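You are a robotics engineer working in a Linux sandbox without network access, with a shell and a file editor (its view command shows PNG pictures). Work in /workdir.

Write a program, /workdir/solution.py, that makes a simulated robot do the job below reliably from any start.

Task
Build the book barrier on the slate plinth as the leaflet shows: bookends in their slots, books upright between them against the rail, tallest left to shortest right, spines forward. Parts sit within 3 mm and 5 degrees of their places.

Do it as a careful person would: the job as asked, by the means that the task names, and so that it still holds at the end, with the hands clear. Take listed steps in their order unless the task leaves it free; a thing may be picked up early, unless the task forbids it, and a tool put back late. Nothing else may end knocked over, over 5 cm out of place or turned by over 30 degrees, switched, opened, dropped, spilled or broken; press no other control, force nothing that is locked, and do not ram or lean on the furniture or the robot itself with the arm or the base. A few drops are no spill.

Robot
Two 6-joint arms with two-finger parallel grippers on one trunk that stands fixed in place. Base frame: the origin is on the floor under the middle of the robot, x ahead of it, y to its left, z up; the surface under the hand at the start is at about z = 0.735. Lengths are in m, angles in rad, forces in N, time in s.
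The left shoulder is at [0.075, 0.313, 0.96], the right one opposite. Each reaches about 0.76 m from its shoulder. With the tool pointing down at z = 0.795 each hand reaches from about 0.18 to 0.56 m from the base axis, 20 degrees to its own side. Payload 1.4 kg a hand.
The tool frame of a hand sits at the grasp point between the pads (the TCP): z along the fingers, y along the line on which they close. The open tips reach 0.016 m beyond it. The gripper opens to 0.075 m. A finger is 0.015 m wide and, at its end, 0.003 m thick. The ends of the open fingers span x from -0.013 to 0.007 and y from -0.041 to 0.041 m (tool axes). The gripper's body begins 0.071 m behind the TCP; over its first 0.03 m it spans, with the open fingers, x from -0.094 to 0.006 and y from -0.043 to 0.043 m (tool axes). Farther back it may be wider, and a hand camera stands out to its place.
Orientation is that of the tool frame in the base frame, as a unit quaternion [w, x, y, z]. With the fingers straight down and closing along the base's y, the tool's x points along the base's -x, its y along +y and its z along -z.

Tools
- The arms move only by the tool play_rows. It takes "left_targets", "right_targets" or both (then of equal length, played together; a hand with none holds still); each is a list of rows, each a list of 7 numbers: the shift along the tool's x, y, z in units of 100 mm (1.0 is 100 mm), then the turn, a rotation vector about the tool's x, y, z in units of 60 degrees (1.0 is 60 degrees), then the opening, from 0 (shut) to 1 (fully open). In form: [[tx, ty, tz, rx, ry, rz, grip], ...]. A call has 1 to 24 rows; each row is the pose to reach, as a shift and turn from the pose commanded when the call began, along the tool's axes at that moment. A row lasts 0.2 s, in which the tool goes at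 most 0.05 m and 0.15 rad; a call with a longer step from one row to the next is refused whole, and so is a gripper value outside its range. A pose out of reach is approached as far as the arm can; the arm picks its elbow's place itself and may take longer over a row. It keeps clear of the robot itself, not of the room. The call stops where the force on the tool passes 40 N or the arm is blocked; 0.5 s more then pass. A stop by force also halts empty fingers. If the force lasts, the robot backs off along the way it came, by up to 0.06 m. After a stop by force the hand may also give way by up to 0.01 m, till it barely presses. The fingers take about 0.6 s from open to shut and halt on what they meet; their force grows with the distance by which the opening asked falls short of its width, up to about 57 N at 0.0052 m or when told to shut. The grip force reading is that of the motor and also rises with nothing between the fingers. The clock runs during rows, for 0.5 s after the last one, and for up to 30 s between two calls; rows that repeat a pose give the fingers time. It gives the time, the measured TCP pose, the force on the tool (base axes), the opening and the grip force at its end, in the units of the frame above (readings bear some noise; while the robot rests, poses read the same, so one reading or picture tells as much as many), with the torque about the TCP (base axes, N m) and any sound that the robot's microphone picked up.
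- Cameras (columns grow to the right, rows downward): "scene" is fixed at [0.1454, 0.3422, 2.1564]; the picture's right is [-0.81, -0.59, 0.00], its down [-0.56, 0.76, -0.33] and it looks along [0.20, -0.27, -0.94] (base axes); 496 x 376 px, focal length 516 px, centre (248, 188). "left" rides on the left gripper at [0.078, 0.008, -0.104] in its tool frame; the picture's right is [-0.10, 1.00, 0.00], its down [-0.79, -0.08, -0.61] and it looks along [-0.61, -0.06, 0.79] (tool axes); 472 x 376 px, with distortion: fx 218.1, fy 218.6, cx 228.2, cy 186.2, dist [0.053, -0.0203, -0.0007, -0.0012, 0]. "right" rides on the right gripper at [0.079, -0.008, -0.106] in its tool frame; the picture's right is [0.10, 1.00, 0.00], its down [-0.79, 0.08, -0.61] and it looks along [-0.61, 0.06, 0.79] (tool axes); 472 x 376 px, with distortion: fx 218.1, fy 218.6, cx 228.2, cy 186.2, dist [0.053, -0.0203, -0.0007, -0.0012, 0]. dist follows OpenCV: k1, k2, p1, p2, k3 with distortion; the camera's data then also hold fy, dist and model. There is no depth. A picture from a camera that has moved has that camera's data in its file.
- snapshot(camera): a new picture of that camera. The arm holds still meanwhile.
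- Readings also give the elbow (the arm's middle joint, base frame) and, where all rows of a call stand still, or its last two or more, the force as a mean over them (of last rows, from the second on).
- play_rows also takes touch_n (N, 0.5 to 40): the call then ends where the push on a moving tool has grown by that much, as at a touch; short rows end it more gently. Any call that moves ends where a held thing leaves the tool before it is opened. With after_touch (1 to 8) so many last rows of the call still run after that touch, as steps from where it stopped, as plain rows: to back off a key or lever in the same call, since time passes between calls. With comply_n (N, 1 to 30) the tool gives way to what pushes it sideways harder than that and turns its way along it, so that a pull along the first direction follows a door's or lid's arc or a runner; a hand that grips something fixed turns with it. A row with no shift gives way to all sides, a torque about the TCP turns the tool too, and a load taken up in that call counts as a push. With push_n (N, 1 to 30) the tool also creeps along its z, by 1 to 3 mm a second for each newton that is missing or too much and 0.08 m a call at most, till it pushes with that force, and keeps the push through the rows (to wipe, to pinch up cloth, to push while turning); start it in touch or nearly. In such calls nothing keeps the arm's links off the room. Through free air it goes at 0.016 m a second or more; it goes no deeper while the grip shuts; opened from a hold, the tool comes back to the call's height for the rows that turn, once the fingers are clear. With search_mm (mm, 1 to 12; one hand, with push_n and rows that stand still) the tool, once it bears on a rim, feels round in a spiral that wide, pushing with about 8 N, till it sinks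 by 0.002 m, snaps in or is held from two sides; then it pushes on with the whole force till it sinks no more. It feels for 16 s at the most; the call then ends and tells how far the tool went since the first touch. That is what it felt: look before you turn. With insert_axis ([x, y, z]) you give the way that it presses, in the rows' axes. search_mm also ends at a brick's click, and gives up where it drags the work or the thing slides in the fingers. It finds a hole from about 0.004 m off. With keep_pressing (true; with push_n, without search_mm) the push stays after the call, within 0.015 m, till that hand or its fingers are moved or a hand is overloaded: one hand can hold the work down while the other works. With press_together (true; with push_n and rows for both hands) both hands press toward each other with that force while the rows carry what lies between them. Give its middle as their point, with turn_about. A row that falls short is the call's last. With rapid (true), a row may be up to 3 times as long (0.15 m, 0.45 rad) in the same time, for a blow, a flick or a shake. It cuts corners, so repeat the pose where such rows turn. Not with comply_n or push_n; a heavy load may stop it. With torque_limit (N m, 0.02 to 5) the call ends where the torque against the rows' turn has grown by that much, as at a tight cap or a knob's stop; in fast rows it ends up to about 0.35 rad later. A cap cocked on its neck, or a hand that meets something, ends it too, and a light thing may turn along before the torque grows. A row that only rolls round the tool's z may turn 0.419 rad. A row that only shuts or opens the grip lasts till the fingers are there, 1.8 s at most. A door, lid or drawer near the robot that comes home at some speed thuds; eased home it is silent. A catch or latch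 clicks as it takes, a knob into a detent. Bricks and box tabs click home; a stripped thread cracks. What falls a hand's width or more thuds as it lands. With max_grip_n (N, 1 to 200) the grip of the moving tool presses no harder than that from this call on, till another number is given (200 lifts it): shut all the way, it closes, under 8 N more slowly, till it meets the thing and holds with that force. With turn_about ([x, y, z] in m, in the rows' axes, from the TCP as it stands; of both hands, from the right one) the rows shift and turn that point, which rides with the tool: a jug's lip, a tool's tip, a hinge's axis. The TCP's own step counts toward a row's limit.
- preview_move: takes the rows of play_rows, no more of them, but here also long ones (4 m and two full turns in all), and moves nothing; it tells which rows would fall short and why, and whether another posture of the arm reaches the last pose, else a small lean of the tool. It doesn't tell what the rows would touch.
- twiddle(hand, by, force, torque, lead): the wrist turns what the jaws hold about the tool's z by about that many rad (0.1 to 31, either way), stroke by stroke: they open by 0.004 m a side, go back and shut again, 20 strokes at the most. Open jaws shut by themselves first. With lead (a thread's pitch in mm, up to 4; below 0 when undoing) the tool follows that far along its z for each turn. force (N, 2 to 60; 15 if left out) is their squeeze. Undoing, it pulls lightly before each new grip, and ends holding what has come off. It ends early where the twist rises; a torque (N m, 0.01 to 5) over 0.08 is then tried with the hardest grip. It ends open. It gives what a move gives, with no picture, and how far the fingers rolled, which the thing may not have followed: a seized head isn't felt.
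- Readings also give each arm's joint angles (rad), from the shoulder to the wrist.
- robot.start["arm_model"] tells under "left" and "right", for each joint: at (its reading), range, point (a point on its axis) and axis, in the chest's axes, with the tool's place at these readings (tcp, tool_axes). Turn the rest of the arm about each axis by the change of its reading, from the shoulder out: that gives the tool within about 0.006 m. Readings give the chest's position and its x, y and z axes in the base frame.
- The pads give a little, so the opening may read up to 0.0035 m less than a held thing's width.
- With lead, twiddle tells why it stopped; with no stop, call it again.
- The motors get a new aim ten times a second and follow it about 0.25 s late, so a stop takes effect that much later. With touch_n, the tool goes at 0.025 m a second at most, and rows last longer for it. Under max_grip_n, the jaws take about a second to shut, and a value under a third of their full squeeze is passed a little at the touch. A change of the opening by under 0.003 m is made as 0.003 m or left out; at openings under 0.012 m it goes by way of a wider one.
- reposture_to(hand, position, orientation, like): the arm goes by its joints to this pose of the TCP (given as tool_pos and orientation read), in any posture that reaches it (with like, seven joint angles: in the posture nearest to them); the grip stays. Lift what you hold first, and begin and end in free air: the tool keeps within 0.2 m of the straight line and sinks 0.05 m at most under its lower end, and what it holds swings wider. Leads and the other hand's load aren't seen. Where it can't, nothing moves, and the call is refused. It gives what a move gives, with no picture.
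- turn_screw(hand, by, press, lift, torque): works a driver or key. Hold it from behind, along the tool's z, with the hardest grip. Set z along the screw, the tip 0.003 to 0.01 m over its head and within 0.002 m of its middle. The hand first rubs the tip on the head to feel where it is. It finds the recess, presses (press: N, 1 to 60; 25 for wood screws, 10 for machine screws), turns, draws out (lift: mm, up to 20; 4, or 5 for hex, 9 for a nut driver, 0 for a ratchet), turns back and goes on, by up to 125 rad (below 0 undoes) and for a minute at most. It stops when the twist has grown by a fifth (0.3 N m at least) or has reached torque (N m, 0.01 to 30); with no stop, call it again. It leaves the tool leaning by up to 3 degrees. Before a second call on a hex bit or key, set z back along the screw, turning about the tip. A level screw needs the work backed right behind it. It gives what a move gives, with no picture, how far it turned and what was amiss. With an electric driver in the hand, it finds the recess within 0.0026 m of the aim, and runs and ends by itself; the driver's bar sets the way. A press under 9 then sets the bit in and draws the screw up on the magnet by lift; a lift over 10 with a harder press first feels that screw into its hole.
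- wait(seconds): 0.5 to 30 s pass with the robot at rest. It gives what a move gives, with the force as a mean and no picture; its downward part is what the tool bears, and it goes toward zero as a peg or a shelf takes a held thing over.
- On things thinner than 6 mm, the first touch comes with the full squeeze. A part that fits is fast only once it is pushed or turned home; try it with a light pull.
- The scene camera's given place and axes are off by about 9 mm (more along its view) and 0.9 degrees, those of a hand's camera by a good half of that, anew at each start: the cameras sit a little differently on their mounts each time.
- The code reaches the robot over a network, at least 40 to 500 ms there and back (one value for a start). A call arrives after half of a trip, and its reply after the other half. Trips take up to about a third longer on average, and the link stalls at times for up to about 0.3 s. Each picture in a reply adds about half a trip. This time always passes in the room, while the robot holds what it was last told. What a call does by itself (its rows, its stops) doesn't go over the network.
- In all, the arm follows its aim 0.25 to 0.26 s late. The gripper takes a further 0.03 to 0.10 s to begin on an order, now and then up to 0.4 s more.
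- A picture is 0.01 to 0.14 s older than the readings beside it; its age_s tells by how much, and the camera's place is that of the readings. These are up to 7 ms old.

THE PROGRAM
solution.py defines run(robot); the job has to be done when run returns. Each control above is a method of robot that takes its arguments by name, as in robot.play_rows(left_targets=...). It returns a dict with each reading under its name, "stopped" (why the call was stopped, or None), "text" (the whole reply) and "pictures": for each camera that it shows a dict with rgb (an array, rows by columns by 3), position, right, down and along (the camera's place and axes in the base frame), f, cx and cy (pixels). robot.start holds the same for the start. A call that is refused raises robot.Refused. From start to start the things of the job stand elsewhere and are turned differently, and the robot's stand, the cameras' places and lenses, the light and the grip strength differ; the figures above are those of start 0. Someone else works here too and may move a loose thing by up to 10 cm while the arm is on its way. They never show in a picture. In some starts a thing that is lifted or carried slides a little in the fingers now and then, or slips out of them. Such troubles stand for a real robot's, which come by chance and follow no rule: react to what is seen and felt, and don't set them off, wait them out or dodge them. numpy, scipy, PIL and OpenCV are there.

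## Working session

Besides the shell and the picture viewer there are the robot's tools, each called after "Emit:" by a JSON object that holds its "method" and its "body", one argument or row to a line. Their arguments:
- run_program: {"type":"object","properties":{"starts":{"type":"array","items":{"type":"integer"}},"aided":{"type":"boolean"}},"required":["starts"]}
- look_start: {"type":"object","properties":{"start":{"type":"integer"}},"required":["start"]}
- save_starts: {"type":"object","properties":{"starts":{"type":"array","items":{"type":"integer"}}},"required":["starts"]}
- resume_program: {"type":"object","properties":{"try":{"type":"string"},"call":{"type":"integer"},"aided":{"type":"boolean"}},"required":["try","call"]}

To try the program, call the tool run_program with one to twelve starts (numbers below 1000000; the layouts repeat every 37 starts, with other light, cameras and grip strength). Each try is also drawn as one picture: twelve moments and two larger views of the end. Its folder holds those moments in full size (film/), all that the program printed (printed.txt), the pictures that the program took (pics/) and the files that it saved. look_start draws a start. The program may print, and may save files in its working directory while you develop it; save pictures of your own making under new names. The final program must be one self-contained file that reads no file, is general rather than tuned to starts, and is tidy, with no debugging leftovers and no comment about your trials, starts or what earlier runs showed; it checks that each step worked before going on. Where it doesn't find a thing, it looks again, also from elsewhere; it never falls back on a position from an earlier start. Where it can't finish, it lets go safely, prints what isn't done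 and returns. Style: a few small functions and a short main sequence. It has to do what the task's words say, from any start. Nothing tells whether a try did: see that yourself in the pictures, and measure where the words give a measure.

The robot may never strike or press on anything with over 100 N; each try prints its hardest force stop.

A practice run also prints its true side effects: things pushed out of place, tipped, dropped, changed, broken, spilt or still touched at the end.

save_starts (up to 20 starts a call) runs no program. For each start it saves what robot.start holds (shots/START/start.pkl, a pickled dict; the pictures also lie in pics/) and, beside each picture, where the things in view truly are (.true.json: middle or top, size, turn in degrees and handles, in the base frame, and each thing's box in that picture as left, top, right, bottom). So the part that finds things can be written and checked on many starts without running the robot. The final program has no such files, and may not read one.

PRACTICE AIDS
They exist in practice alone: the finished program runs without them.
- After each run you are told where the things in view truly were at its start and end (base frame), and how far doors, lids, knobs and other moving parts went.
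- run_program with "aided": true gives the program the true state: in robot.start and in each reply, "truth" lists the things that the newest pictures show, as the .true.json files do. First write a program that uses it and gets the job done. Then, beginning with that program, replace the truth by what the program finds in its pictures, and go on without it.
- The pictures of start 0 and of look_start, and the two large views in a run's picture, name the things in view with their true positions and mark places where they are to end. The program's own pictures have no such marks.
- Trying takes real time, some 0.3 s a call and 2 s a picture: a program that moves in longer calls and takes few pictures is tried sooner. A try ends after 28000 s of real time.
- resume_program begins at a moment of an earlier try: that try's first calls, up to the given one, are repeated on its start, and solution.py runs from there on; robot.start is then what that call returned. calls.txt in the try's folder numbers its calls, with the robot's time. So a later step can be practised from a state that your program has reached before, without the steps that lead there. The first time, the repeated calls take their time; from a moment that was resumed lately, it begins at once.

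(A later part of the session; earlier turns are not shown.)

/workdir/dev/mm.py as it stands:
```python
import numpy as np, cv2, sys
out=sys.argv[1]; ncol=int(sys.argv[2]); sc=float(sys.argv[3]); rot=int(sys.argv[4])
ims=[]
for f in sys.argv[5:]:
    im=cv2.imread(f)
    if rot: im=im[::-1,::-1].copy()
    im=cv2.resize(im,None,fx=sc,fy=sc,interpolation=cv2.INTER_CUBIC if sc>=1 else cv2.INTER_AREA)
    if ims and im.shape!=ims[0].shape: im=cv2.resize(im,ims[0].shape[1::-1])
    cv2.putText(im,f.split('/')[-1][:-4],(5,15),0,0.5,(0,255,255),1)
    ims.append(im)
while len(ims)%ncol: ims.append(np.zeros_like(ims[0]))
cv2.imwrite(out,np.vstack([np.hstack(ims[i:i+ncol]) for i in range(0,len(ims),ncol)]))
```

View /tmp/a.jpg

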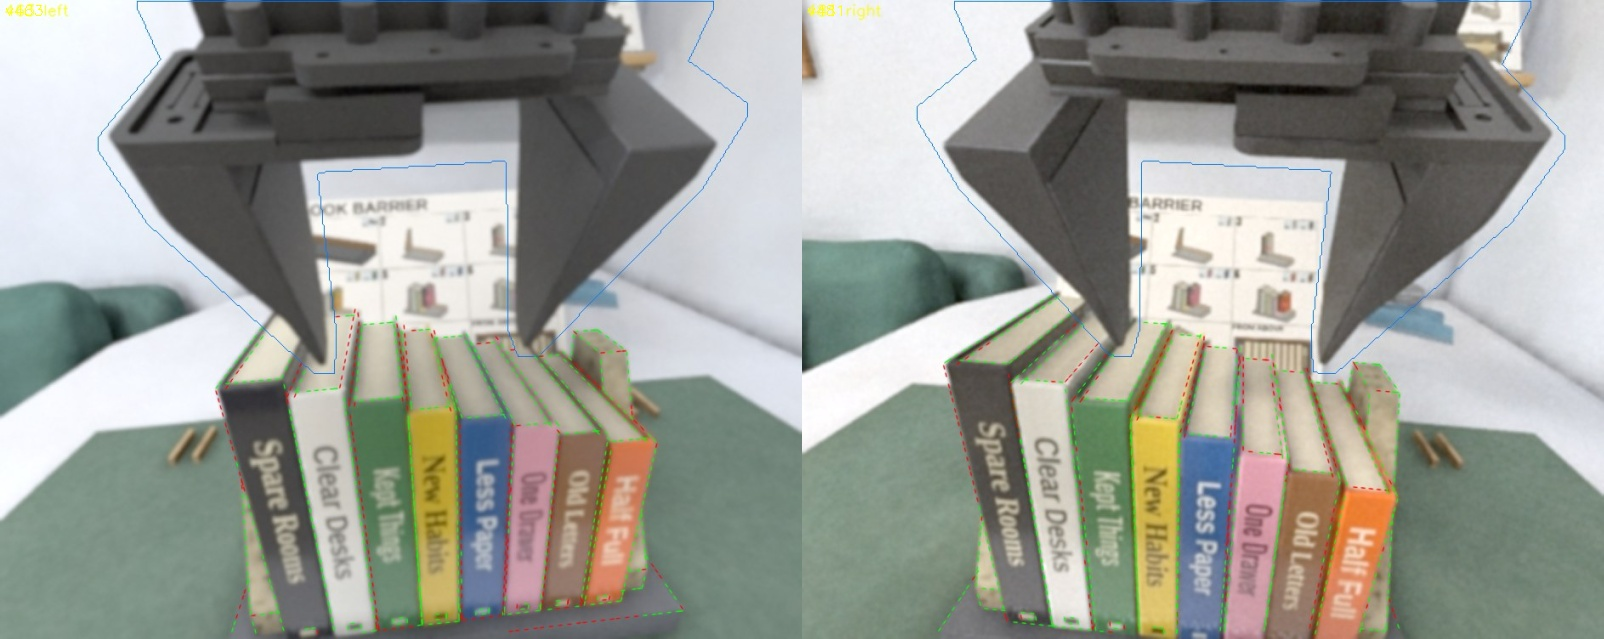

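```bash
cd /workdir; for s in 11 29; do awk '/>> push_home black/,/PRINT/' runs/025_start$s/notes.txt | cut -c1-150 | grep -v 'off black'; done;  python dev/mm.py /tmp/a.jpg 3 0.66 0 $(awk '/>> push_home black/,/PRINT/' runs/025_start29/notes.txt | grep look | cut -d' ' -f1 | tr -d '#' | head -3 | while read n; do printf "runs/025_start29/v%03d.jpg " $n; done)
```

```text
>> push_home black
#84 r at [305.2 159.7 877.3]  F [ 0.5  0.2 -0.7] g 0.0119
#85 r at [308.5 160.9 875.8] err [-2.2  1.7 -0.2] [0.3 0.1 0.1] F [ 0.5 -0.1 -0.5] g 0.0119
#86 r at [310.2 160.  876. ] err [-0.4  0.8  0. ] [ 0.  -0.   0.2] F [-0.4  0.3  0. ] g 0.0119
#87 r at [329.2 161.5 880.7] err [1.8 0.1 4.7] [ 0.6 -0.5 -0.3] F [-2.  -1.9  0. ] g 0.0119
#88 look right placed=True plih:179/0.64/0.57 blak:69/0.64/0.43 whie:28/0.90/0.21 yelw:137/0.69/0.69 bron:140/0.62/0.54 lefd:26/0.77/0.84 rigd:36/0.85
      black: est [-19.6  92.6 117. ] rot [-0.  -0.   0.7]  true [-21.  92. 117.] yaw 0.0 tilt 0  diff [ 1.4  0.6 -0. ]
#89 r at [336.6 163.  879.5] err [ 1.2 -0.2  3.5] [ 0.5 -0.6 -0.5] F [-2.7 -0.7  0. ] g 0.0119
#90 look right placed=True plih:188/0.59/0.57 blak:69/0.63/0.41 whie:23/0.99/0.17 yelw:147/0.65/0.68 bron:151/0.65/0.55 lefd:28/0.84/0.84 rigd:34/0.85
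      black: est [ -9.   93.3 117. ] rot [-0.  -0.   0.6]  true [-12.  93. 117.] yaw -1.0 tilt 0  diff [ 3.   0.3 -0. ]
#91 r at [345.8 165.8 879.9] err [2.3 1.4 3.9] [ 0.6 -0.9 -0.7] F [-1.8 -1.1 -0.7] g 0.0119
#92 look right placed=True plih:173/0.60/0.54 blak:69/0.66/0.43 whie:21/0.98/0.21 yelw:156/0.67/0.69 bron:119/0.59/0.52 lefd:30/0.80/0.85 rigd:28/0.86
      black: est [ -0.3  94.1 117. ] rot [-0.  -0.   0.9]  true [ -2.  93. 117.] yaw -1.0 tilt 0  diff [ 1.7  1.1 -0. ]
#93 r at [347.  166.9 876.8] err [-5.5  1.7  0.8] [0.3 0.3 0.4] F [-2.3 -2.3  0.9] g 0.0119
#94 look right placed=True plih:173/0.63/0.58 blak:65/0.36/0.22? whie:23/0.96/0.19 yelw:151/0.68/0.73 bron:117/0.60/0.59 lefd:29/0.85/0.83 rigd:25/0.8
      black: est [ -1.5 100.8 117. ] rot [-0.  -0.   0.4]  true [ -2.  92. 117.] yaw 0.0 tilt 0  diff [ 0.5  8.8 -0. ]
#95 r at [314.5 167.  882.4] err [-1.8  0.9 -3.6] [0.  0.2 0.3] F [ 0.   1.3 -0.8] g 0.0119
#96 look right placed=True plih:188/0.68/0.56 blak:53/0.42/0.28? whie:75/0.91/0.66 yelw:129/0.75/0.71 bron:133/0.67/0.59 lefd:22/0.85/0.81 rigd:41/0.8
      black: est [ -1.5 100.8 117. ] rot [-0.  -0.   0.4]  true [ -2.  92. 117.] yaw 0.0 tilt 0  diff [ 0.5  8.8 -0. ]
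!! push_home the black book is not seen at the rail
PRINT Starting over with the black: the black book is not seen at the rail.
>> push_home black
#103 l at [334.4 157.6 878.5]  F [ 0.1  0.7 -0.1] g 0.0119
#104 l at [341.  158.6 873.6] err [-2.9  0.3 -2.4] [ 0.1  0.1 -0.1] F [-0.4 -0.6  0.2] g 0.0119
#105 l at [344.5 157.2 877.1] err [ 0.6 -1.   1.1] [-0.1 -0.2 -0.1] F [-0.9  0.7  0.3] g 0.0119
#106 l at [347.6 161.5 872.4] err [-4.8  2.  -3.6] [ 0.3  1.  -0.1] F [-3.   0.8 -0.4] g 0.0119
#107 look left placed=True plih:198/0.68/0.53 blak:64/0.82/0.34 whie:13/0.99/0.09 yelw:168/0.61/0.63 bron:37/0.46/0.04 orae:21/0.96/0.65 lefd:34/0.90/
      black: est [ -0.   93.1 117. ] rot [-0.  -0.   1.1]  true [ -2.  92. 117.] yaw 0.0 tilt 0  diff [ 2.   1.1 -0. ]
#108 l at [318.8 155.9 886.1] err [ 0.8 -1.2  0.1] [-0.1  0.2 -0.4] F [ 0.5 -0.4  0.3] g 0.0119
#109 look left placed=True plih:201/0.80/0.53 blak:61/0.72/0.29 whie:18/0.94/0.18 yelw:145/0.67/0.69 bron:113/0.68/0.52 orae:27/0.78/0.43 lefd:55/0.91
      black: est [ -0.1  92.9 117. ] rot [-0.  -0.   0.9]  true [ -2.  92. 117.] yaw 0.0 tilt 0  diff [ 1.9  0.9 -0. ]
== done black [ 0.4 -1.3 -0.  -0.  -0.   0.9] cpu 41 wall 271
checkpoint black at call 109
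>> install white
#110 l at [ 298.3  381.  1029.7] err [-1.7  1.  -0.3] [0.1 0.1 0. ] F [ 0.3 -0.3 -0.5] g 0.0745
>> inspect white
#111 l at [336.3 393.8 968.9] err [-4.3  1.1 -0.1] [-0.2 -0.1 -0. ] F [-1.4  0.  -0.3] g 0.0745
#112 look left placed=True plih:40/0.64/0.75 blak:68/0.72/0.51 whie:112/0.78/0.54 yelw:123/0.78/0.67 blue:123/0.77/0.66 bron:131/0.68/0.58 lefd:89/0.7
      white: est [  9.1 324.7  89. ] rot [-0.  -0.  -0.6]  true [  7. 324.  89.] yaw 0.0 tilt 0  diff [2.1 0.7 0. ]
>> grip_book white
#113 l at [343.2 394.1 940.8] err [-0.2  2.2  1.1] [ 0.3  0.4 -0.5] F [-0.4 -0.9 -0.2] g 0.0745
#114 l at [343.2 393.7 864.6] err [-0.2  1.8  0.6] [ 0.2 -0.4  0.1] F [0.4 0.3 0.9] g 0.0415
#115 look left placed=True plih:25/0.32/0.75 blak:18/0.90/0.67 whie:114/0.87/0.17 yelw:121/0.66/0.46 blue:128/0.71/0.65 bron:119/0.62/0.33 lefd:40/0.6
      white: est [  9.6 325.   89. ] rot [-0.  -0.  -0.3]  true [  7. 324.  89.] yaw 0.0 tilt 0  diff [2.6 1.  0. ]
#116 l at [375.1 391.5 851.6] err [-2.7 -0.5 -0.4] [-0.1  0.3 -0.4] F [-1.7  0.3  0.2] g 0.0415
#117 l at [377.  391.9 851.6] err [-0.9 -0.  -0.4] [ 0.2  0.2 -0.1] F [-0.2  0.5  1. ] g 0.0415
>> pick_up white
#118 l at [377.3 391.7 851.9]  F [-1.   0.3 -0.4] g 0.0258
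#119 look left placed=True blak:9/0.88/0.49 whie:76/0.88/0.29? yelw:158/0.87/0.70 blue:147/0.70/0.63 bron:164/0.63/0.49
      white: est [  9.4 325.5  88.9] rot [-0.2 -0.  -0.2]  true [  7. 324.  89.] yaw 0.0 tilt 0  diff [ 2.4  1.5 -0.1]
#120 l at [376.3 393.1 866.7] err [-0.7  1.  -1.1] [-0.1 -0.   0.1] F [-0.6 -1.2 -3.6] g 0.0258
      imprint 0.99 
#121 look left placed=True blak:11/0.88/0.49 whie:76/0.87/0.29? yelw:156/0.73/0.68 blue:147/0.78/0.56 bron:143/0.65/0.50
      white: est [  8.2 325.1 102.5] rot [-0.2  0.1 -0.3]  true [  6. 324. 103.] yaw 0.0 tilt 0  diff [ 2.2  1.1 -0.5]
>> bring white
#122 l at [ 377.7  391.5 1037.4] err [ 1.9 -0.2 -2.3] [-0.1 -0.1 -0.2] F [-0.4 -0.1 -3.4] g 0.0258
      imprint 0.98 
#123 look left placed=True blak:22/0.87/0.40 whie:75/0.76/0.31? yelw:98/0.83/0.53 blue:51/0.92/0.19 bron:50/0.87/0.45 lefd:38/0.58/0.70
      white: est [  9.4 325.1 275.2] rot [-0.3 -0.1 -0.3]  true [  7. 324. 275.] yaw 0.0 tilt 0  diff [2.4 1.1 0.2]
#124 l at [ 357.1  249.2 1089. ] err [-1.  -1.2  1.4] [-0.2 -0.4 -0.2] F [ 0.3 -0.3 -2.8] g 0.0258
      imprint 0.98 
#125 look left placed=True blak:82/0.86/0.43 whie:76/0.81/0.47? yelw:21/0.50/0.58 blue:10/0.57/0.01 lefd:38/0.79/0.55 rigd:28/0.79/0.55
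      white: est [-11.4 181.4 327.1] rot [-0.2 -0.4 -0.5]  true [-15. 182. 326.] yaw 0.0 tilt 0  diff [ 3.6 -0.6  1.1]
#126 l at [ 340.5  107.4 1087.6] err [ 0.1 -1.5 -0.1] [-0.1 -0.1 -0.1] F [-1.3  1.9 -4.9] g 0.0258
      imprint 0.98 
#127 look left placed=True blak:80/0.91/0.53 whie:76/0.72/0.36? yelw:44/0.70/0.26 bron:11/0.68/0.13 orae:44/0.86/0.42 lefd:12/0.84/0.80 rigd:69/0.66/0
      off white [-29.9 -25.5 211.2  -0.1  -0.2  -0.2]
      white: est [-30.7  39.7 324.2] rot [-0.1 -0.2 -0.2]  true [-34.  40. 324.] yaw 0.0 tilt 0  diff [ 3.3 -0.3  0.2]
#128 l at [339.6 108.4 902. ] err [-0.8 -0.6 -0.1] [-0.1  0.  -0.1] F [-1.7  1.4 -2. ] g 0.0258
      imprint 0.98 
#129 look left placed=True plih:182/0.83/0.57 blak:130/0.78/0.34 whie:76/0.92/0.28? yelw:151/0.61/0.69 orae:57/0.89/0.44 lefd:51/0.87/0.84 rigd:53/0.8
      off white [-30.9 -22.4  25.5  -0.1  -0.2  -0.1]
      white: est [-31.8  42.8 138.5] rot [-0.1 -0.2 -0.1]  true [-34.  43. 139.] yaw 0.0 tilt 0  diff [ 2.2 -0.2 -0.5]
>> set_down white
#130 l at [341.4 125.4 885.3] err [-0.4 -1.1 -0.9] [-0.1 -0.   0.2] F [ 0.1 -0.9 -3.1] g 0.0258
#131 l at [344.2 130.1 879.3] err [ 2.4 -2.5  3.1] [-0.3 -0.4 -0.1] F [-0.3 -1.6 -1.4] g 0.0258
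#132 l at [341.9 130.7 876.1] err [ 0.1 -1.9  1.9] [-0.2  0.2 -0.4] F [-0.8  0.8  1.8] g 0.0258
      imprint 0.98 
#133 look left placed=True plih:196/0.78/0.53 blak:48/0.85/0.33 whie:77/0.94/0.33? yelw:168/0.59/0.67 bron:13/0.41/0.02 orae:44/0.80/0.49 lefd:53/0.89
      off white [-28.2  -1.4   0.4  -0.3   0.1  -0.3]
      white: est [-28.6  64.1 113.4] rot [-0.3  0.1 -0.3]  true [-30.  64. 114.] yaw 0.0 tilt 1  diff [ 1.4  0.1 -0.6]
#134 l at [341.1 127.5 881.8] err [-0.5  0.6 -4.3] [-0.1  0.5 -0.2] F [ 0.2  0.8 -3.8] g 0.0258
#135 l at [343.  130.8 878.8] err [ 1.5 -2.1  2.7] [-0.6 -0.3 -0.2] F [ 0.6 -1.6 -2.3] g 0.0258
#136 l at [341.5 130.8 876. ] err [-0.  -2.   1.9] [-0.6 -0.  -0.4] F [-0.8  0.1  1.4] g 0.0258
      imprint 0.98 
#137 look left placed=True plih:198/0.69/0.47 blak:48/0.82/0.28 whie:77/0.92/0.27? yelw:168/0.58/0.63 bron:15/0.42/0.03 orae:41/0.82/0.61 lefd:52/0.89
      off white [-28.8  -1.3   0.3  -0.4  -0.1  -0.2]
      white: est [-29.5  64.3 113.3] rot [-0.4 -0.1 -0.2]  true [-31.  65. 113.] yaw 0.0 tilt 1  diff [ 1.5 -0.7  0.3]
#138 l at [341.9 127.3 884.8] err [ 0.3  0.2 -1.4] [-0.1  0.9 -0.4] F [ 0.9  0.  -4.4] g 0.0258
#139 l at [343.2 130.6 879.7] err [ 1.6 -2.6  3.6] [-0.7 -0.3 -0.3] F [ 0.1 -0.8 -1.6] g 0.0258
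#140 l at [341.  131.2 877.3] err [-0.6 -2.   3.2] [-0.5  0.2 -0.5] F [-1.5 -0.9 -1.2] g 0.0258
      imprint 0.98 
#141 look left placed=True plih:196/0.79/0.49 blak:48/0.69/0.27 whie:75/0.93/0.29? yelw:170/0.60/0.63 bron:15/0.37/0.02 orae:43/0.80/0.60 lefd:52/0.93
      off white [-30.3  -0.6   0.6  -0.1   0.3  -0.2]
      white: est [-30.4  64.5 113.6] rot [-0.1  0.3 -0.2]  true [-32.  65. 114.] yaw 0.0 tilt 1  diff [ 1.6 -0.5 -0.4]
>> let_go white
#142 l at [340.8 130.8 877.1] err [0.  0.  0.1] [-0.1 -0.  -0.2] F [ 1.6 -1.2 -1.9] g 0.0258
#143 l at [340.9 130.7 877.5]  F [-0.4 -0.4 -0.6] g 0.0418
#144 l at [307.4 129.7 879.8] err [-0.2 -0.9 -0.2] [ 0.   0.2 -0.2] F [ 0.5 -0.3  0.3] g 0.0418
#145 look left placed=True plih:183/0.69/0.52 blak:34/0.68/0.28 whie:109/0.94/0.17 yelw:142/0.59/0.67 bron:67/0.64/0.45 orae:61/0.72/0.43 lefd:40/0.89
      off white [-31.   -0.7  -0.   -0.   -0.   -0.5]
      white: est [-31.5  64.3 113. ] rot [-0.  -0.  -0.5]  true [-33.  65. 113.] yaw 0.0 tilt 0  diff [ 1.5 -0.7 -0. ]
>> push_home white
#146 l at [308.1 131.8 879.6]  F [ 0.7 -1.2 -0.4] g 0.0116
#147 l at [311.9 130.5 876.9] err [-0.9 -0.5  0.9] [-0.1 -0.2  0.2] F [0.2 0.4 0.5] g 0.0116
#148 l at [327.2 131.3 877.4] err [-0.6  0.5  1.4] [-0.4 -0.3  0.1] F [-1.2  0.6  0.2] g 0.0116
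#149 look left placed=True plih:193/0.67/0.51 blak:47/0.74/0.31 whie:65/0.95/0.35 yelw:157/0.59/0.68 bron:32/0.48/0.01 orae:52/0.79/0.48 lefd:52/0.90/
      off white [-20.2  -0.3  -0.   -0.   -0.    0.3]
      white: est [-20.7  64.7 113. ] rot [-0.  -0.   0.3]  true [-22.  64. 113.] yaw 0.0 tilt 0  diff [ 1.3  0.7 -0. ]
#150 l at [337.  132.2 877.4] err [1.2 0.9 1.4] [-0.3 -0.4  0.2] F [-1.4  1.8  0.1] g 0.0116
#151 look left placed=True plih:205/0.69/0.53 blak:49/0.77/0.33 whie:64/0.93/0.34 yelw:167/0.59/0.68 bron:22/0.53/0.02 orae:42/0.79/0.46 lefd:55/0.90/
      off white [-8.9 -0.4 -0.  -0.  -0.   0.8]
      white: est [ -9.4  64.6 113. ] rot [-0.  -0.   0.8]  true [-11.  64. 113.] yaw 0.0 tilt 0  diff [ 1.6  0.6 -0. ]
#152 l at [343.5 133.5 878. ] err [-0.3  1.2  2. ] [-0.2 -0.5  0.3] F [-1.5 -0.1 -0.8] g 0.0116
#153 look left placed=True plih:205/0.81/0.52 blak:53/0.74/0.40 whie:65/0.87/0.32 yelw:163/0.58/0.70 bron:18/0.54/0.01 orae:39/0.82/0.49 lefd:55/0.90/
      off white [-2.3  0.1 -0.  -0.  -0.   1.3]
      white: est [ -2.8  65.1 113. ] rot [-0.  -0.   1.3]  true [ -5.  64. 113.] yaw 0.0 tilt 0  diff [ 2.2  1.1 -0. ]
#154 l at [348.  134.4 874.4] err [-4.8  1.1 -1.6] [ 0.   0.7 -0.1] F [-3.2  0.5 -0.2] g 0.0116
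#155 look left placed=True plih:207/0.81/0.47 blak:77/0.83/0.33 whie:63/0.87/0.31 yelw:169/0.59/0.63 bron:11/0.38/0.02 orae:30/0.83/0.68 lefd:56/0.91/
      off white [ 2.7  0.1 -0.  -0.  -0.   1.1]
      white: est [  2.2  65.1 113. ] rot [-0.  -0.   1.1]  true [ -1.  64. 114.] yaw 0.0 tilt 1  diff [ 3.2  1.1 -1. ]
#156 l at [321.6 128.3 887. ] err [ 1.2 -0.9  1. ] [-0.3  0.1 -0.2] F [ 0.6 -0.3  0.1] g 0.0116
#157 look left placed=True plih:203/0.74/0.51 blak:72/0.86/0.36 whie:58/0.87/0.31 yelw:149/0.62/0.65 bron:39/0.40/0.04 orae:46/0.68/0.48 lefd:51/0.89/
      off white [ 0.9 -0.  -0.  -0.  -0.   1. ]
      white: est [  0.4  65.  113. ] rot [-0. -0.  1.]  true [ -2.  64. 113.] yaw 0.0 tilt 0  diff [ 2.4  1.  -0. ]
== done white [ 0.9 -0.  -0.  -0.  -0.   1. ] cpu 54 wall 380
checkpoint white at call 157
>> install green
#158 l at [ 298.9  377.8 1029. ] err [-1.1 -2.2 -1. ] [-0.2 -0.1 -0.1] F [-1.1  0.  -2. ] g 0.0751
>> inspect green
#159 r at [ 342.8 -315.5  969.3] err [-6.   3.7  0.3] [0.4 0.7 0.3] F [-0.5  0.1  0.3] g 0.0748
#160 look right placed=True plih:55/0.87/0.70 gren:110/0.69/0.73 pink:131/0.70/0.71 orae:147/0.69/0.58 rigd:15/0.07/0.69
      green: est [   7.3 -386.4   85. ] rot [-0.  -0.  -0.5]  true [   7. -385.   85.] yaw 0.0 tilt 0  diff [ 0.3 -1.4  0. ]
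>> grip_book green
#161 r at [ 348.8 -319.4  933. ] err [-1.  -0.   1.8] [-0.1  0.4 -0.2] F [ 0.5 -0.3  1.4] g 0.0748
#162 r at [ 349.5 -320.3  868. ] err [-0.3 -0.9  4. ] [ 0.1 -0.2  0.1] F [ 0.1  0.3 -0.1] g 0.0438
#163 r at [ 350.1 -318.7  863.3] err [ 0.3  0.7 -0.7] [ 0.1 -0.   0. ] F [ 0.7 -0.4  0.2] g 0.0438
#164 look right placed=True gren:110/0.70/0.35 pink:111/0.63/0.71 orae:123/0.71/0.60
      green: est [   7.5 -386.9   85. ] rot [-0.  -0.  -0.6]  true [   7. -385.   85.] yaw 0.0 tilt 0  diff [ 0.5 -1.9  0. ]
#165 r at [ 381.8 -318.2  850.8] err [-2.2  1.4 -1.2] [0.2 0.3 0.2] F [-0.7 -0.7  0.8] g 0.0438
#166 r at [ 384.7 -319.1  851.5] err [ 0.7  0.6 -0.5] [ 0.1  0.1 -0. ] F [-0.9 -0.7  1.4] g 0.0438
>> pick_up green
#167 r at [ 385.2 -319.6  852. ]  F [-0.2  0.6  0.1] g 0.0278
#168 look right placed=True gren:76/0.66/0.55? pink:146/0.57/0.74 orae:59/0.78/0.67
      green: est [   7.3 -386.5   85.7] rot [-0.1  0.  -0.5]  true [   7. -385.   85.] yaw 0.0 tilt 0  diff [ 0.3 -1.5  0.7]
#169 r at [ 383.4 -319.5  865.8] err [-1.6 -0.2 -2.8] [-0.2  0.3 -0.1] F [ 0.6  0.8 -3.4] g 0.0278
      imprint 0.96 
#170 look right placed=True gren:75/0.77/0.57? pink:135/0.57/0.64 orae:87/0.63/0.65
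      green: est [   5.2 -386.    97. ] rot [-0.1  0.4 -0.6]  true [   5. -385.   97.] yaw 0.0 tilt 1  diff [ 0.2 -1.   0. ]
>> bring green
#171 r at [ 385.6 -318.7 1018.9] err [ 2.5  0.2 -5. ] [0. 0. 0.] F [ 0.  -0.4 -3.5] g 0.0278
      imprint 0.95 
#172 look right placed=True gren:75/0.69/0.55? pink:69/0.47/0.46 orae:66/0.46/0.47 rigd:54/0.47/0.73
      green: est [   8.4 -383.   252.7] rot [-0.4  0.2  0.4]  true [   5. -385.  253.] yaw 0.0 tilt 1  diff [ 3.4  2.  -0.3]
#173 r at [ 362.1  -77.2 1021.4] err [-0.8  1.7 -2.5] [ 0.5 -0.   0.3] F [-2.  -0.6 -3.8] g 0.0278
      imprint 0.93 
#174 look right placed=True plih:58/0.81/0.62 blak:31/0.61/0.41 whie:63/0.59/0.67 gren:74/0.71/0.55? pink:63/0.83/0.47 orae:50/0.74/0.29 rigd:77/0.48/
      green: est [ -12.4 -144.6  256.2] rot [ 0.5 -0.  -0.3]  true [ -14. -145.  256.] yaw 0.0 tilt 1  diff [1.6 0.4 0.2]
#175 r at [340.5  80.5 936.8] err [-2.3 -0.5  0.9] [0.2 0.1 0.1] F [-2.  -5.1 -3.5] g 0.0278
      imprint 0.94 
#176 look right placed=True plih:90/0.86/0.44 blak:103/0.87/0.34 whie:97/0.53/0.50 gren:74/0.69/0.52? yelw:128/0.64/0.68 orae:53/0.88/0.39 lefd:25/0.8
      off green [-30.6 -22.8  60.1   0.2   0.2  -0.1]
      green: est [-30.9  13.7 169.1] rot [ 0.2  0.2 -0.1]  true [-33.  14. 169.] yaw 0.0 tilt 0  diff [ 2.1 -0.3  0.1]
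#177 r at [341.6  81.9 906. ] err [-1.1  0.9  4.3] [ 0.1  0.2 -0.2] F [ 0.   0.9 -1.7] g 0.0278
      imprint 0.94 
#178 look right placed=True plih:139/0.81/0.54 blak:108/0.89/0.42 whie:102/0.61/0.55 gren:76/0.73/0.54? yelw:149/0.61/0.75 orae:58/0.82/0.42 lefd:29/0
      off green [-31.3 -21.8  29.4   0.1   0.2  -0.3]
      green: est [-31.5  14.9 138.4] rot [ 0.1  0.2 -0.3]  true [-33.  15. 139.] yaw 0.0 tilt 0  diff [ 1.5 -0.1 -0.6]
< truncated lines 169-1311 >
...hie:124/0.65/0.58 gren:120/0.88/0.62 yelw:112/0.74/0.41 blue:93/0.63/0.39 pink:78/0.
      off brown [ 0.2  0.5 -0.   0.   0.   1.6]
      brown: est [ -0.3 -69.5  93. ] rot [0.  0.  1.6]  true [ -2. -71.  93.] yaw 0.0 tilt 0  diff [ 1.7  1.5 -0. ]
== done brown [ 0.2  0.5 -0.   0.   0.   1.6] cpu 115 wall 877
checkpoint brown at call 383
>> install orange
#384 l at [ 300.8  380.6 1028.9] err [ 0.8  0.6 -1.1] [ 0.  -0.2  0.1] F [-0.3  0.3 -0.5] g 0.0748
>> inspect orange
#385 r at [ 328.6 -189.9  968.2] err [-2.  -3.2 -0.8] [0.3 0.2 0.1] F [-0.7 -1.8 -1.9] g 0.0751
#386 look right placed=True plih:112/0.60/0.31 blak:18/0.58/0.38 whie:43/0.65/0.42 gren:85/0.80/0.39 yelw:117/0.63/0.37 blue:125/0.71/0.42 pink:115/0.
      orange: est [  -3.5 -202.5   65. ] rot [ 0.   0.  -0.7]  true [  -5. -202.   65.] yaw 0.0 tilt 0  diff [ 1.5 -0.5 -0. ]
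>> grip_book orange
#387 r at [ 333.1 -184.3  866.5] err [0.9 1.7 2.5] [ 0.5 -0.1  0.1] F [ 0.5 -0.1  0.3] g 0.0411
#388 look right placed=True plih:110/0.56/0.34 whie:12/0.81/0.00 gren:17/0.74/0.00 yelw:21/0.35/0.00 blue:78/0.60/0.31 pink:107/0.48/0.48 bron:136/0.5
      orange: est [  -2.9 -202.7   65. ] rot [ 0.   0.  -0.6]  true [  -5. -202.   65.] yaw 0.0 tilt 0  diff [ 2.1 -0.7 -0. ]
#389 r at [ 364.9 -186.8  852.1] err [-1.9 -0.5  0.1] [-0.2  0.2  0.2] F [ 0.3 -0.7  0. ] g 0.0411
>> pick_up orange
#390 r at [ 365.2 -187.   851.8]  F [0.6 0.1 0.2] g 0.0245
#391 look right placed=True plih:119/0.60/0.29 pink:63/0.20/0.40 bron:174/0.56/0.36 orae:79/0.94/0.28? rigd:44/0.53/0.65
      orange: est [  -3.1 -201.8   64.9] rot [-0.3  0.1 -0.3]  true [  -5. -202.   65.] yaw 0.0 tilt 0  diff [ 1.9  0.2 -0.1]
#392 r at [ 363.3 -187.5  865.8] err [-1.3 -1.7 -1.8] [ 0.   0.2 -0. ] F [-0.4 -0.4 -2.4] g 0.0245
      imprint 0.96 
#393 look right placed=True plih:121/0.76/0.31 gren:12/0.81/0.00 yelw:16/0.30/0.00 blue:21/0.54/0.00 pink:79/0.25/0.47 bron:169/0.50/0.37 orae:79/0.95
      orange: est [  -5.3 -203.5   77.7] rot [-0.2  0.4 -0.3]  true [  -7. -203.   78.] yaw 0.0 tilt 1  diff [ 1.7 -0.5 -0.3]
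>> bring orange
#394 r at [ 362.1 -189.1  876.5] err [-0.6 -1.7 -1.2] [ 0.  -0.  -0.1] F [ 0.1  0.2 -4. ] g 0.0245
      imprint 0.97 
#395 look right placed=True plih:123/0.77/0.28 gren:12/0.65/0.00 yelw:15/0.86/0.00 blue:21/0.77/0.00 pink:76/0.33/0.42 bron:168/0.52/0.37 orae:79/0.95
      orange: est [  -6.2 -205.    89.2] rot [-0.1  0.4 -0.4]  true [  -8. -205.   90.] yaw 0.0 tilt 1  diff [ 1.8 -0.  -0.8]
#396 r at [ 350.5 -187.3  899.7] err [ 0.8 -2.  -1.6] [ 0.1  0.1 -0.1] F [ 0.3  0.2 -1.8] g 0.0245
      imprint 0.98 
#397 look right placed=True plih:100/0.76/0.27 whie:9/0.79/0.00 gren:14/0.91/0.00 yelw:17/0.78/0.00 blue:35/0.89/0.00 pink:127/0.41/0.53 bron:194/0.49
      orange: est [ -17.  -205.   112.8] rot [-0.   0.3 -0.5]  true [ -19. -205.  114.] yaw 0.0 tilt 0  diff [ 2.   0.  -1.2]
#398 r at [ 335.9 -105.2  902.5] err [-0.7 -1.9  0.8] [ 0.4 -0.1  0.1] F [ 0.4 -1.1 -2.1] g 0.0245
      imprint 0.98 
#399 look right placed=True plih:58/0.27/0.34 blak:21/0.71/0.00 whie:82/0.67/0.38 gren:121/0.77/0.44 yelw:117/0.66/0.43 blue:110/0.70/0.36 pink:120/0.
      off orange [-29.5 -23.   28.    0.3  -0.3   0.4]
      orange: est [ -30.4 -120.   117. ] rot [ 0.3 -0.3  0.4]  true [ -32. -120.  117.] yaw 0.0 tilt 0  diff [ 1.6 -0.   0. ]
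>> set_down orange
#400 r at [335.9 -89.4 882.4] err [-3.6 -3.6 -3.3] [-0.2  0.2  0.2] F [-0.4 -0.7 -2.8] g 0.0245
#401 r at [337.8 -81.5 875.5] err [-1.7 -1.7 -0.2] [-0.3 -0.  -0. ] F [-0.3 -0.9 -2.5] g 0.0245
#402 r at [338.5 -82.5 875. ] err [-1.  -2.7  1.3] [-0.2  0.  -0.2] F [0.  0.1 0.6] g 0.0245
      imprint 0.93 
#403 look right placed=True plih:105/0.48/0.42 blak:67/0.82/0.31 whie:119/0.72/0.38 gren:116/0.85/0.43 yelw:112/0.67/0.45 blue:95/0.62/0.36 pink:82/0.
      off orange [-28.6  -0.8  -0.2  -0.2  -0.    0.1]
      orange: est [-29.2 -97.3  88.8] rot [-0.2 -0.   0.1]  true [-31. -97.  89.] yaw 0.0 tilt 0  diff [ 1.8 -0.3 -0.2]
#404 r at [340.4 -86.1 882.1] err [-0.1 -0.7 -3.6] [-0.2 -0.1 -0.4] F [-0.5  0.7 -2.8] g 0.0245
#405 r at [340.5 -81.7 876.2] err [ 0.  -2.2  0.5] [-0.1 -0.2 -0.2] F [-0.5 -0.1 -2.3] g 0.0245
#406 r at [339.8 -81.8 875.4] err [-0.7 -2.4  1.7] [-0.1 -0.  -0.1] F [-1.1 -0.3  1.2] g 0.0245
      imprint 0.94 
#407 look right placed=True plih:102/0.41/0.34 blak:62/0.87/0.33 whie:121/0.69/0.31 gren:119/0.86/0.36 yelw:115/0.67/0.34 blue:100/0.60/0.28 pink:85/0
      off orange [-25.7  -1.9  -0.3   0.1  -0.1  -0.4]
      orange: est [-26.3 -98.6  88.7] rot [ 0.1 -0.1 -0.4]  true [-28. -98.  89.] yaw 0.0 tilt 0  diff [ 1.7 -0.6 -0.3]
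#408 r at [337.8 -86.4 883.6] err [-1.8 -1.9 -2.1] [-0.3 -0.2 -0.3] F [ 0.7 -0.2 -2.9] g 0.0245
#409 r at [337.6 -80.9 877.3] err [-2.  -2.4  1.6] [-0.3  0.  -0.3] F [-0.6 -0.2 -1.8] g 0.0245
#410 r at [337.8 -81.1 875.8] err [-1.8 -2.7  2.1] [-0.4  0.  -0.2] F [-0.2 -0.1  0.5] g 0.0245
      imprint 0.93 
#411 look right placed=True plih:102/0.44/0.34 blak:69/0.84/0.22 whie:120/0.74/0.30 gren:114/0.82/0.35 yelw:109/0.68/0.33 blue:95/0.61/0.26 pink:81/0.
      off orange [-29.3  -0.2  -0.   -0.3   0.1   0.1]
      orange: est [-29.8 -96.6  89. ] rot [-0.3  0.1  0.1]  true [-31. -96.  89.] yaw 0.0 tilt 0  diff [ 1.2 -0.6 -0. ]
>> let_go orange
#412 r at [337.6 -81.4 875.8] err [ 0.1 -0.3  0.1] [ 0.   0.  -0.1] F [ 0.9 -0.3 -1.2] g 0.0245
#413 r at [337.4 -81.5 875.7]  F [ 0.   0.4 -0.3] g 0.0405
#414 r at [307.6 -81.6 880.2] err [1.4 0.2 0.2] [0.1 0.1 0.1] F [ 1.   1.  -0.3] g 0.0405
#415 look right placed=True plih:104/0.40/0.48 blak:107/0.92/0.21 whie:102/0.66/0.40 gren:98/0.84/0.52 yelw:85/0.79/0.48 blue:71/0.65/0.37 pink:58/0.7
      off orange [-29.9  -0.3  -0.    0.    0.   -0.2]
      orange: est [-30.4 -97.   89. ] rot [ 0.   0.  -0.2]  true [-31. -96.  89.] yaw 0.0 tilt 0  diff [ 0.6 -1.  -0. ]
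>> push_home orange
#416 r at [308.2 -82.5 881.1]  F [-0.3  0.1  1.1] g 0.0116
#417 r at [310.3 -81.2 879.1] err [-1.2  0.1  3.1] [ 0.2 -0.2  0.3] F [ 0.4  0.3 -0.2] g 0.0116
#418 r at [311.1 -80.3 875.4] err [-0.4  1.  -0.6] [ 0.3 -0.   0. ] F [-0.8  0.1 -0.2] g 0.0116
#419 r at [326.4 -80.  878.9] err [0.9 0.  2.9] [ 0.2 -0.5 -0.1] F [-0.5  0.6  0.1] g 0.0116
#420 look right placed=True plih:103/0.42/0.35 blak:116/0.87/0.23 whie:112/0.70/0.28 gren:110/0.83/0.38 yelw:103/0.76/0.34 blue:96/0.58/0.26 pink:81/0
      off orange [-19.1  -0.1  -0.    0.    0.    0.1]
      orange: est [-19.6 -96.8  89. ] rot [0.  0.  0.1]  true [-21. -96.  89.] yaw 0.0 tilt 0  diff [ 1.4 -0.8 -0. ]
#421 r at [332.8 -80.4 877. ] err [-0.7 -0.5  1. ] [ 0.1 -0.4 -0.2] F [-0.8 -0.1  1. ] g 0.0116
#422 look right placed=True plih:112/0.42/0.39 blak:70/0.81/0.20 whie:118/0.73/0.28 gren:113/0.85/0.38 yelw:105/0.69/0.35 blue:101/0.57/0.30 pink:84/0
      off orange [-11.1  -0.2  -0.    0.    0.   -0.3]
      orange: est [-11.6 -96.9  89. ] rot [ 0.   0.  -0.3]  true [-13. -96.  89.] yaw 0.0 tilt 0  diff [ 1.4 -0.9 -0. ]
#423 r at [341.7 -80.4 877.5] err [ 0.2 -0.4  1.5] [ 0.2 -0.6 -0.3] F [-2.1 -1.2  0.1] g 0.0116
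#424 look right placed=True plih:117/0.48/0.43 blak:63/0.88/0.37 whie:123/0.67/0.32 gren:118/0.85/0.40 yelw:111/0.71/0.40 blue:108/0.58/0.32 pink:91/0
      off orange [-2.  -0.3 -0.   0.   0.  -0.3]
      orange: est [ -2.5 -97.   89. ] rot [ 0.   0.  -0.3]  true [ -4. -97.  89.] yaw -1.0 tilt 0  diff [ 1.5  0.  -0. ]
#425 r at [346.  -81.6 875. ] err [-4.4 -1.6 -1. ] [-0.   0.4  0.1] F [-2.4 -0.6  0.7] g 0.0116
#426 look right placed=True plih:116/0.46/0.34 blak:59/0.91/0.35 whie:124/0.61/0.29 gren:120/0.87/0.32 yelw:116/0.71/0.34 blue:110/0.61/0.25 pink:92/0
      off orange [ 2.2 -1.  -0.   0.   0.  -0.1]
      orange: est [  1.7 -97.7  89. ] rot [ 0.   0.  -0.1]  true [ -1. -97.  90.] yaw 0.0 tilt 1  diff [ 2.7 -0.7 -1. ]
#427 r at [319.4 -81.  886.3] err [1.7 1.  0.3] [0.3 0.2 0.1] F [0.3 1.4 0.2] g 0.0116
#428 look right placed=True plih:110/0.48/0.45 blak:121/0.89/0.23 whie:110/0.73/0.36 gren:114/0.82/0.46 yelw:103/0.71/0.47 blue:95/0.62/0.41 pink:83/0
      off orange [ 0.9 -0.8 -0.   0.   0.  -0.2]
      orange: est [  0.4 -97.5  89. ] rot [ 0.   0.  -0.2]  true [ -2. -97.  89.] yaw 0.0 tilt 0  diff [ 2.4 -0.5 -0. ]
== done orange [ 0.9 -0.8 -0.   0.   0.  -0.2] cpu 129 wall 981
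checkpoint orange at call 428
>> install right bookend
#429 r at [ 299.1 -379.6 1029.2] err [-0.9  0.4 -0.8] [-0.1  0.1 -0.1] F [-0.7  0.1 -1.3] g 0.0751
>> inspect right bookend
#430 r at [ 530.3 -255.7  959.9] err [-2.3 -2.4  0.9] [0.3 0.1 0.4] F [-0.7 -0.4 -0.1] g 0.0751
#431 look right placed=False rigd:68/0.91/0.95
      right bookend: est [ 170.7 -269.7   82.5] rot [0.  0.  0.6]  true [ 170. -270.   82.] yaw 0.0 tilt 0  diff [0.7 0.3 0.5]
>> grip_end right bookend
#432 r at [ 569.8 -253.6  916.7] err [-1.  -0.9  2.7] [ 0.   0.2 -0.3] F [-0.9  0.7 -0.5] g 0.0751
#433 look right placed=False rigd:82/0.89/0.82
      right bookend: est [ 170.8 -271.    82.5] rot [0.  0.  0.1]  true [ 170. -270.   82.] yaw 0.0 tilt 0  diff [ 0.8 -1.   0.5]
#434 r at [ 608.  -252.9  903.6] err [0.1 0.6 3.6] [ 0.1 -0.4  0.1] F [-0.4  0.3  0.3] g 0.0401
#435 r at [ 607.6 -253.1  900. ] err [-0.3  0.4 -0. ] [ 0.   0.1 -0.1] F [ 0.3 -0.5 -0.1] g 0.0401
>> pick_up right bookend
#436 r at [ 607.6 -253.3  899.9]  F [-0.9  0.7  0. ] g 0.0177
#437 look right placed=False rigd:68/0.94/0.88?
      right bookend: est [ 171.1 -271.    83.5] rot [-0.1 -0.1  0.3]  true [ 170. -269.   83.] yaw 0.0 tilt 0  diff [ 1.1 -2.   0.5]
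#438 r at [ 606.7 -254.2  911.2] err [-1.2 -0.9 -5.5] [-0.1  0.4  0.1] F [ 0.7  0.8 -5.9] g 0.0177
      imprint 0.97 
#439 look right placed=False rigd:68/0.94/0.89?
      right bookend: est [ 169.5 -272.1   94.4] rot [-0.3  0.3  0.4]  true [ 168. -270.   91.] yaw 0.0 tilt 1  diff [ 1.5 -2.1  3.4]
>> insert right bookend
>> bring right bookend
#440 r at [ 604.8 -254.1  920. ] err [-2.   0.1 -5.8] [ 0.1 -0.1  0. ] F [-0.1 -1.1 -5.5] g 0.0177
      imprint 0.97 
#441 look right placed=False rigd:68/0.96/0.89?
      right bookend: est [ 167.8 -271.9  103.1] rot [-0.2  0.2  0.5]  true [ 165. -270.  100.] yaw 0.0 tilt 1  diff [ 2.8 -1.9  3.1]
#442 r at [ 470.9 -194.5 1074.5] err [ 0.4  2.2 -2.5] [0.1 0.2 0.3] F [-1.9 -0.2 -6.6] g 0.0177
      imprint 0.84 
#443 look right placed=False rigd:70/0.93/0.84?
      right bookend: est [  31.4 -206.1  258.8] rot [4.  2.4 0.5]  true [  30. -207.  257.] yaw 0.0 tilt 5  diff [1.4 0.9 1.8]
#444 r at [ 437.8 -134.  1078. ] err [3.6 5.1 1. ] [ 0.2 -0.   0.3] F [ 1.   0.9 -4.5] g 0.0177
      imprint 0.76 SLID [-2.4  0.   1.4 -0.   0.2  0. ]
#445 look right placed=True blak:10/0.68/0.03 whie:25/0.46/0.56 gren:29/0.86/0.34 yelw:22/0.54/0.37 blue:18/0.77/0.21 pink:13/0.68/0.28 rigd:67/0.79/0
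      off right bookend [ -7.7  -9.2 171.5   8.1   4.7   0.4]
      right bookend: est [  -5.7 -140.2  263.9] rot [8.1 4.7 0.4]  true [  -5. -140.  262.] yaw 0.0 tilt 9  diff [-0.7 -0.2  1.9]
#446 r at [ 436.1 -139.6  945.6] err [ 1.2 -0.7  2.6] [ 0.3 -0.3  0.1] F [-0.2  0.6 -4.2] g 0.0177
      imprint 0.85 SLID [-0.7 -0.  -1.4 -0.   0.4 -0. ]
#447 look right placed=True gren:17/0.39/0.01 yelw:38/0.65/0.27 blue:62/0.76/0.40 pink:87/0.70/0.42 bron:115/0.84/0.57 orae:120/0.92/0.47 rigd:68/0.92
      off right bookend [ -4.9 -13.8  38.8   8.    3.7   0.4]
      right bookend: est [  -4.3 -144.6  131.3] rot [8.  3.7 0.4]  true [  -4. -144.  130.] yaw 0.0 tilt 9  diff [-0.3 -0.6  1.3]
#448 r at [ 435.6 -131.   934.3] err [ 0.4 -0.8  3.7] [ 0.2 -0.4  0.2] F [ 0.4 -0.1 -4.2] g 0.0177
#449 r at [ 434.  -122.3  930. ] err [-1.2 -2.1  1.4] [-0.2 -0.1  0.1] F [-0.6 -0.9 -5.1] g 0.0177
#450 r at [ 431.3 -122.5  921.5] err [-3.8 -2.3 -2.1] [-0.4  0.7  0.1] F [ 2.6  1.3 -4.8] g 0.0177
#451 r at [ 432.1 -124.7  919.2] err [-3.  -2.2 -1.6] [-0.1  0.7 -0.1] F [ 1.6  1.5 -4. ] g 0.0177
      imprint 0.85 
#452 look right placed=True plih:26/0.42/0.30 gren:24/0.42/0.00 yelw:45/0.51/0.06 blue:68/0.79/0.21 pink:103/0.75/0.34 bron:135/0.70/0.53 orae:126/0.7
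      off right bookend [-12.1   0.1  12.7   7.4   4.6  -0.1]
      right bookend: est [ -10.3 -129.9  105.2] rot [ 7.4  4.6 -0.1]  true [ -11. -130.  104.] yaw -1.0 tilt 9  diff [0.7 0.1 1.2]
#453 r at [ 443.7 -112.5  919.7] err [ 0.6 -1.  -0.5] [ 0.8  0.  -0.1] F [-2.2 -0.1 -6. ] g 0.0177
#454 r at [ 438.6 -105.8  916.6] err [ 1.   0.2 -0.8] [0.6 0.3 0.1] F [-1.1  0.4 -4.6] g 0.0177
#455 r at [ 431.5 -102.7  912. ] err [-0.6  0.7 -3.3] [0.7 0.5 0.4] F [ 0.8 -0.5 -3.9] g 0.0177
      imprint 0.92 
#456 look right placed=True plih:21/0.44/0.97 whie:9/0.91/0.00 gren:16/0.96/0.00 yelw:56/0.40/0.18 blue:76/0.66/0.07 pink:123/0.75/0.61 bron:131/0.56/
      off right bookend [-1.1 -0.6  1.3  0.6  0.7  0. ]
      right bookend: est [  -5.  -120.9   94.8] rot [0.6 0.7 0. ]  true [  -5. -120.   94.] yaw -1.0 tilt 1  diff [ 0.  -0.9  0.8]
#457 r at [ 433.  -105.7  911.9] err [ 0.4 -0.1  0.4] [-0.2 -0.1 -0.2] F [ 0.7 -0.1 -5.1] g 0.0177
#458 r at [ 442.  -101.9  923.9]  F [ 0.3 -0.1 -1.3] g 0.0337
#459 r at [ 412.6 -104.6  961.5] err [ 0.6 -2.7 -2.3] [-0.1  0.3  0.2] F [0.6 0.3 0.2] g 0.0337
#460 look right placed=True plih:9/0.14/1.00 blak:13/0.44/0.00 whie:32/0.62/0.14 gren:53/0.73/0.14 yelw:71/0.68/0.35 blue:107/0.87/0.60 pink:115/0.69/
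      off right bookend [-0.   0.1  0.4  0.1  1.  -0.1]
      right bookend: est [  -3.3 -119.4   93.9] rot [ 0.1  1.  -0.1]  true [  -5. -119.   93.] yaw 0.0 tilt 0  diff [ 1.7 -0.4  0.9]
== done right bookend [-0.   0.1  0.4  0.1  1.  -0.1] cpu 138 wall 1063
checkpoint right at call 460
>> review
#461 r at [ 299.3 -379.9 1029. ] err [-0.7  0.1 -1. ] [-0.1  0.   0. ] F [ 0.   0.8 -0.8] g 0.0751
#462 l at [292.6  73.9 902. ] err [-0.2 -1.4 -2. ] [ 0.2  0.2 -0.3] F [0.3 0.2 0.5] g 0.0748
#463 look left placed=True plih:91/0.29/0.65 blak:86/0.86/0.27? whie:94/0.90/0.24? gren:97/0.48/0.28? yelw:72/0.83/0.26? blue:56/0.66/0.32 pink:63/0.7
#464 l at [ 299.2  379.8 1029.8] err [-0.8 -0.2 -0.2] [ 0.3 -0.4  0.4] F [ 0.   0.  -0.1] g 0.0748
#465 r at [291.  -48.1 902.3] err [-2.7 -3.4 -1.7] [-0.1  0.3 -0.1] F [-0.7  0.3 -0.5] g 0.0751
#466 look right placed=True plih:85/0.26/0.54 blak:87/0.89/0.23 whie:74/0.81/0.41 gren:63/0.56/0.43 yelw:56/0.80/0.32 blue:78/0.70/0.28? pink:94/0.69/
== review left bookend [0.6 0.8 1.1 0.1 0.4 0.3] True 16 0.85
== review black [ 0.6 -1.6 -0.   0.   0.  -0.7] True 87 0.89
== review white [ 0.2  0.  -0.   0.   0.  -0.4] True 74 0.81
== review green [ 0.2 -0.2 -0.   0.   0.  -0.1] True 63 0.56
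== review yellow [ 0.1  1.2 -0.   0.   0.  -0.1] True 56 0.8
== review blue [-0.1  0.2 -0.   0.   0.   0.4] True 77 0.69
== review pink [ 0.3  0.9 -0.   0.   0.  -0.1] True 94 0.69
== review brown [ 0.4 -0.3 -0.   0.   0.   0.4] True 85 0.32
== review orange [ 0.7 -0.9 -0.   0.   0.   0.1] True 80 0.71
== review right bookend [ 0.9 -0.7  0.7  0.1  0.7 -0. ] True 34 0.89
#467 r at [ 298.9 -379.  1026.9] err [-1.1  1.  -3.1] [-0.2 -0.1 -0.3] F [-0.4  0.3  0.4] g 0.0751
PRINT The barrier stands; all parts are in place.
```

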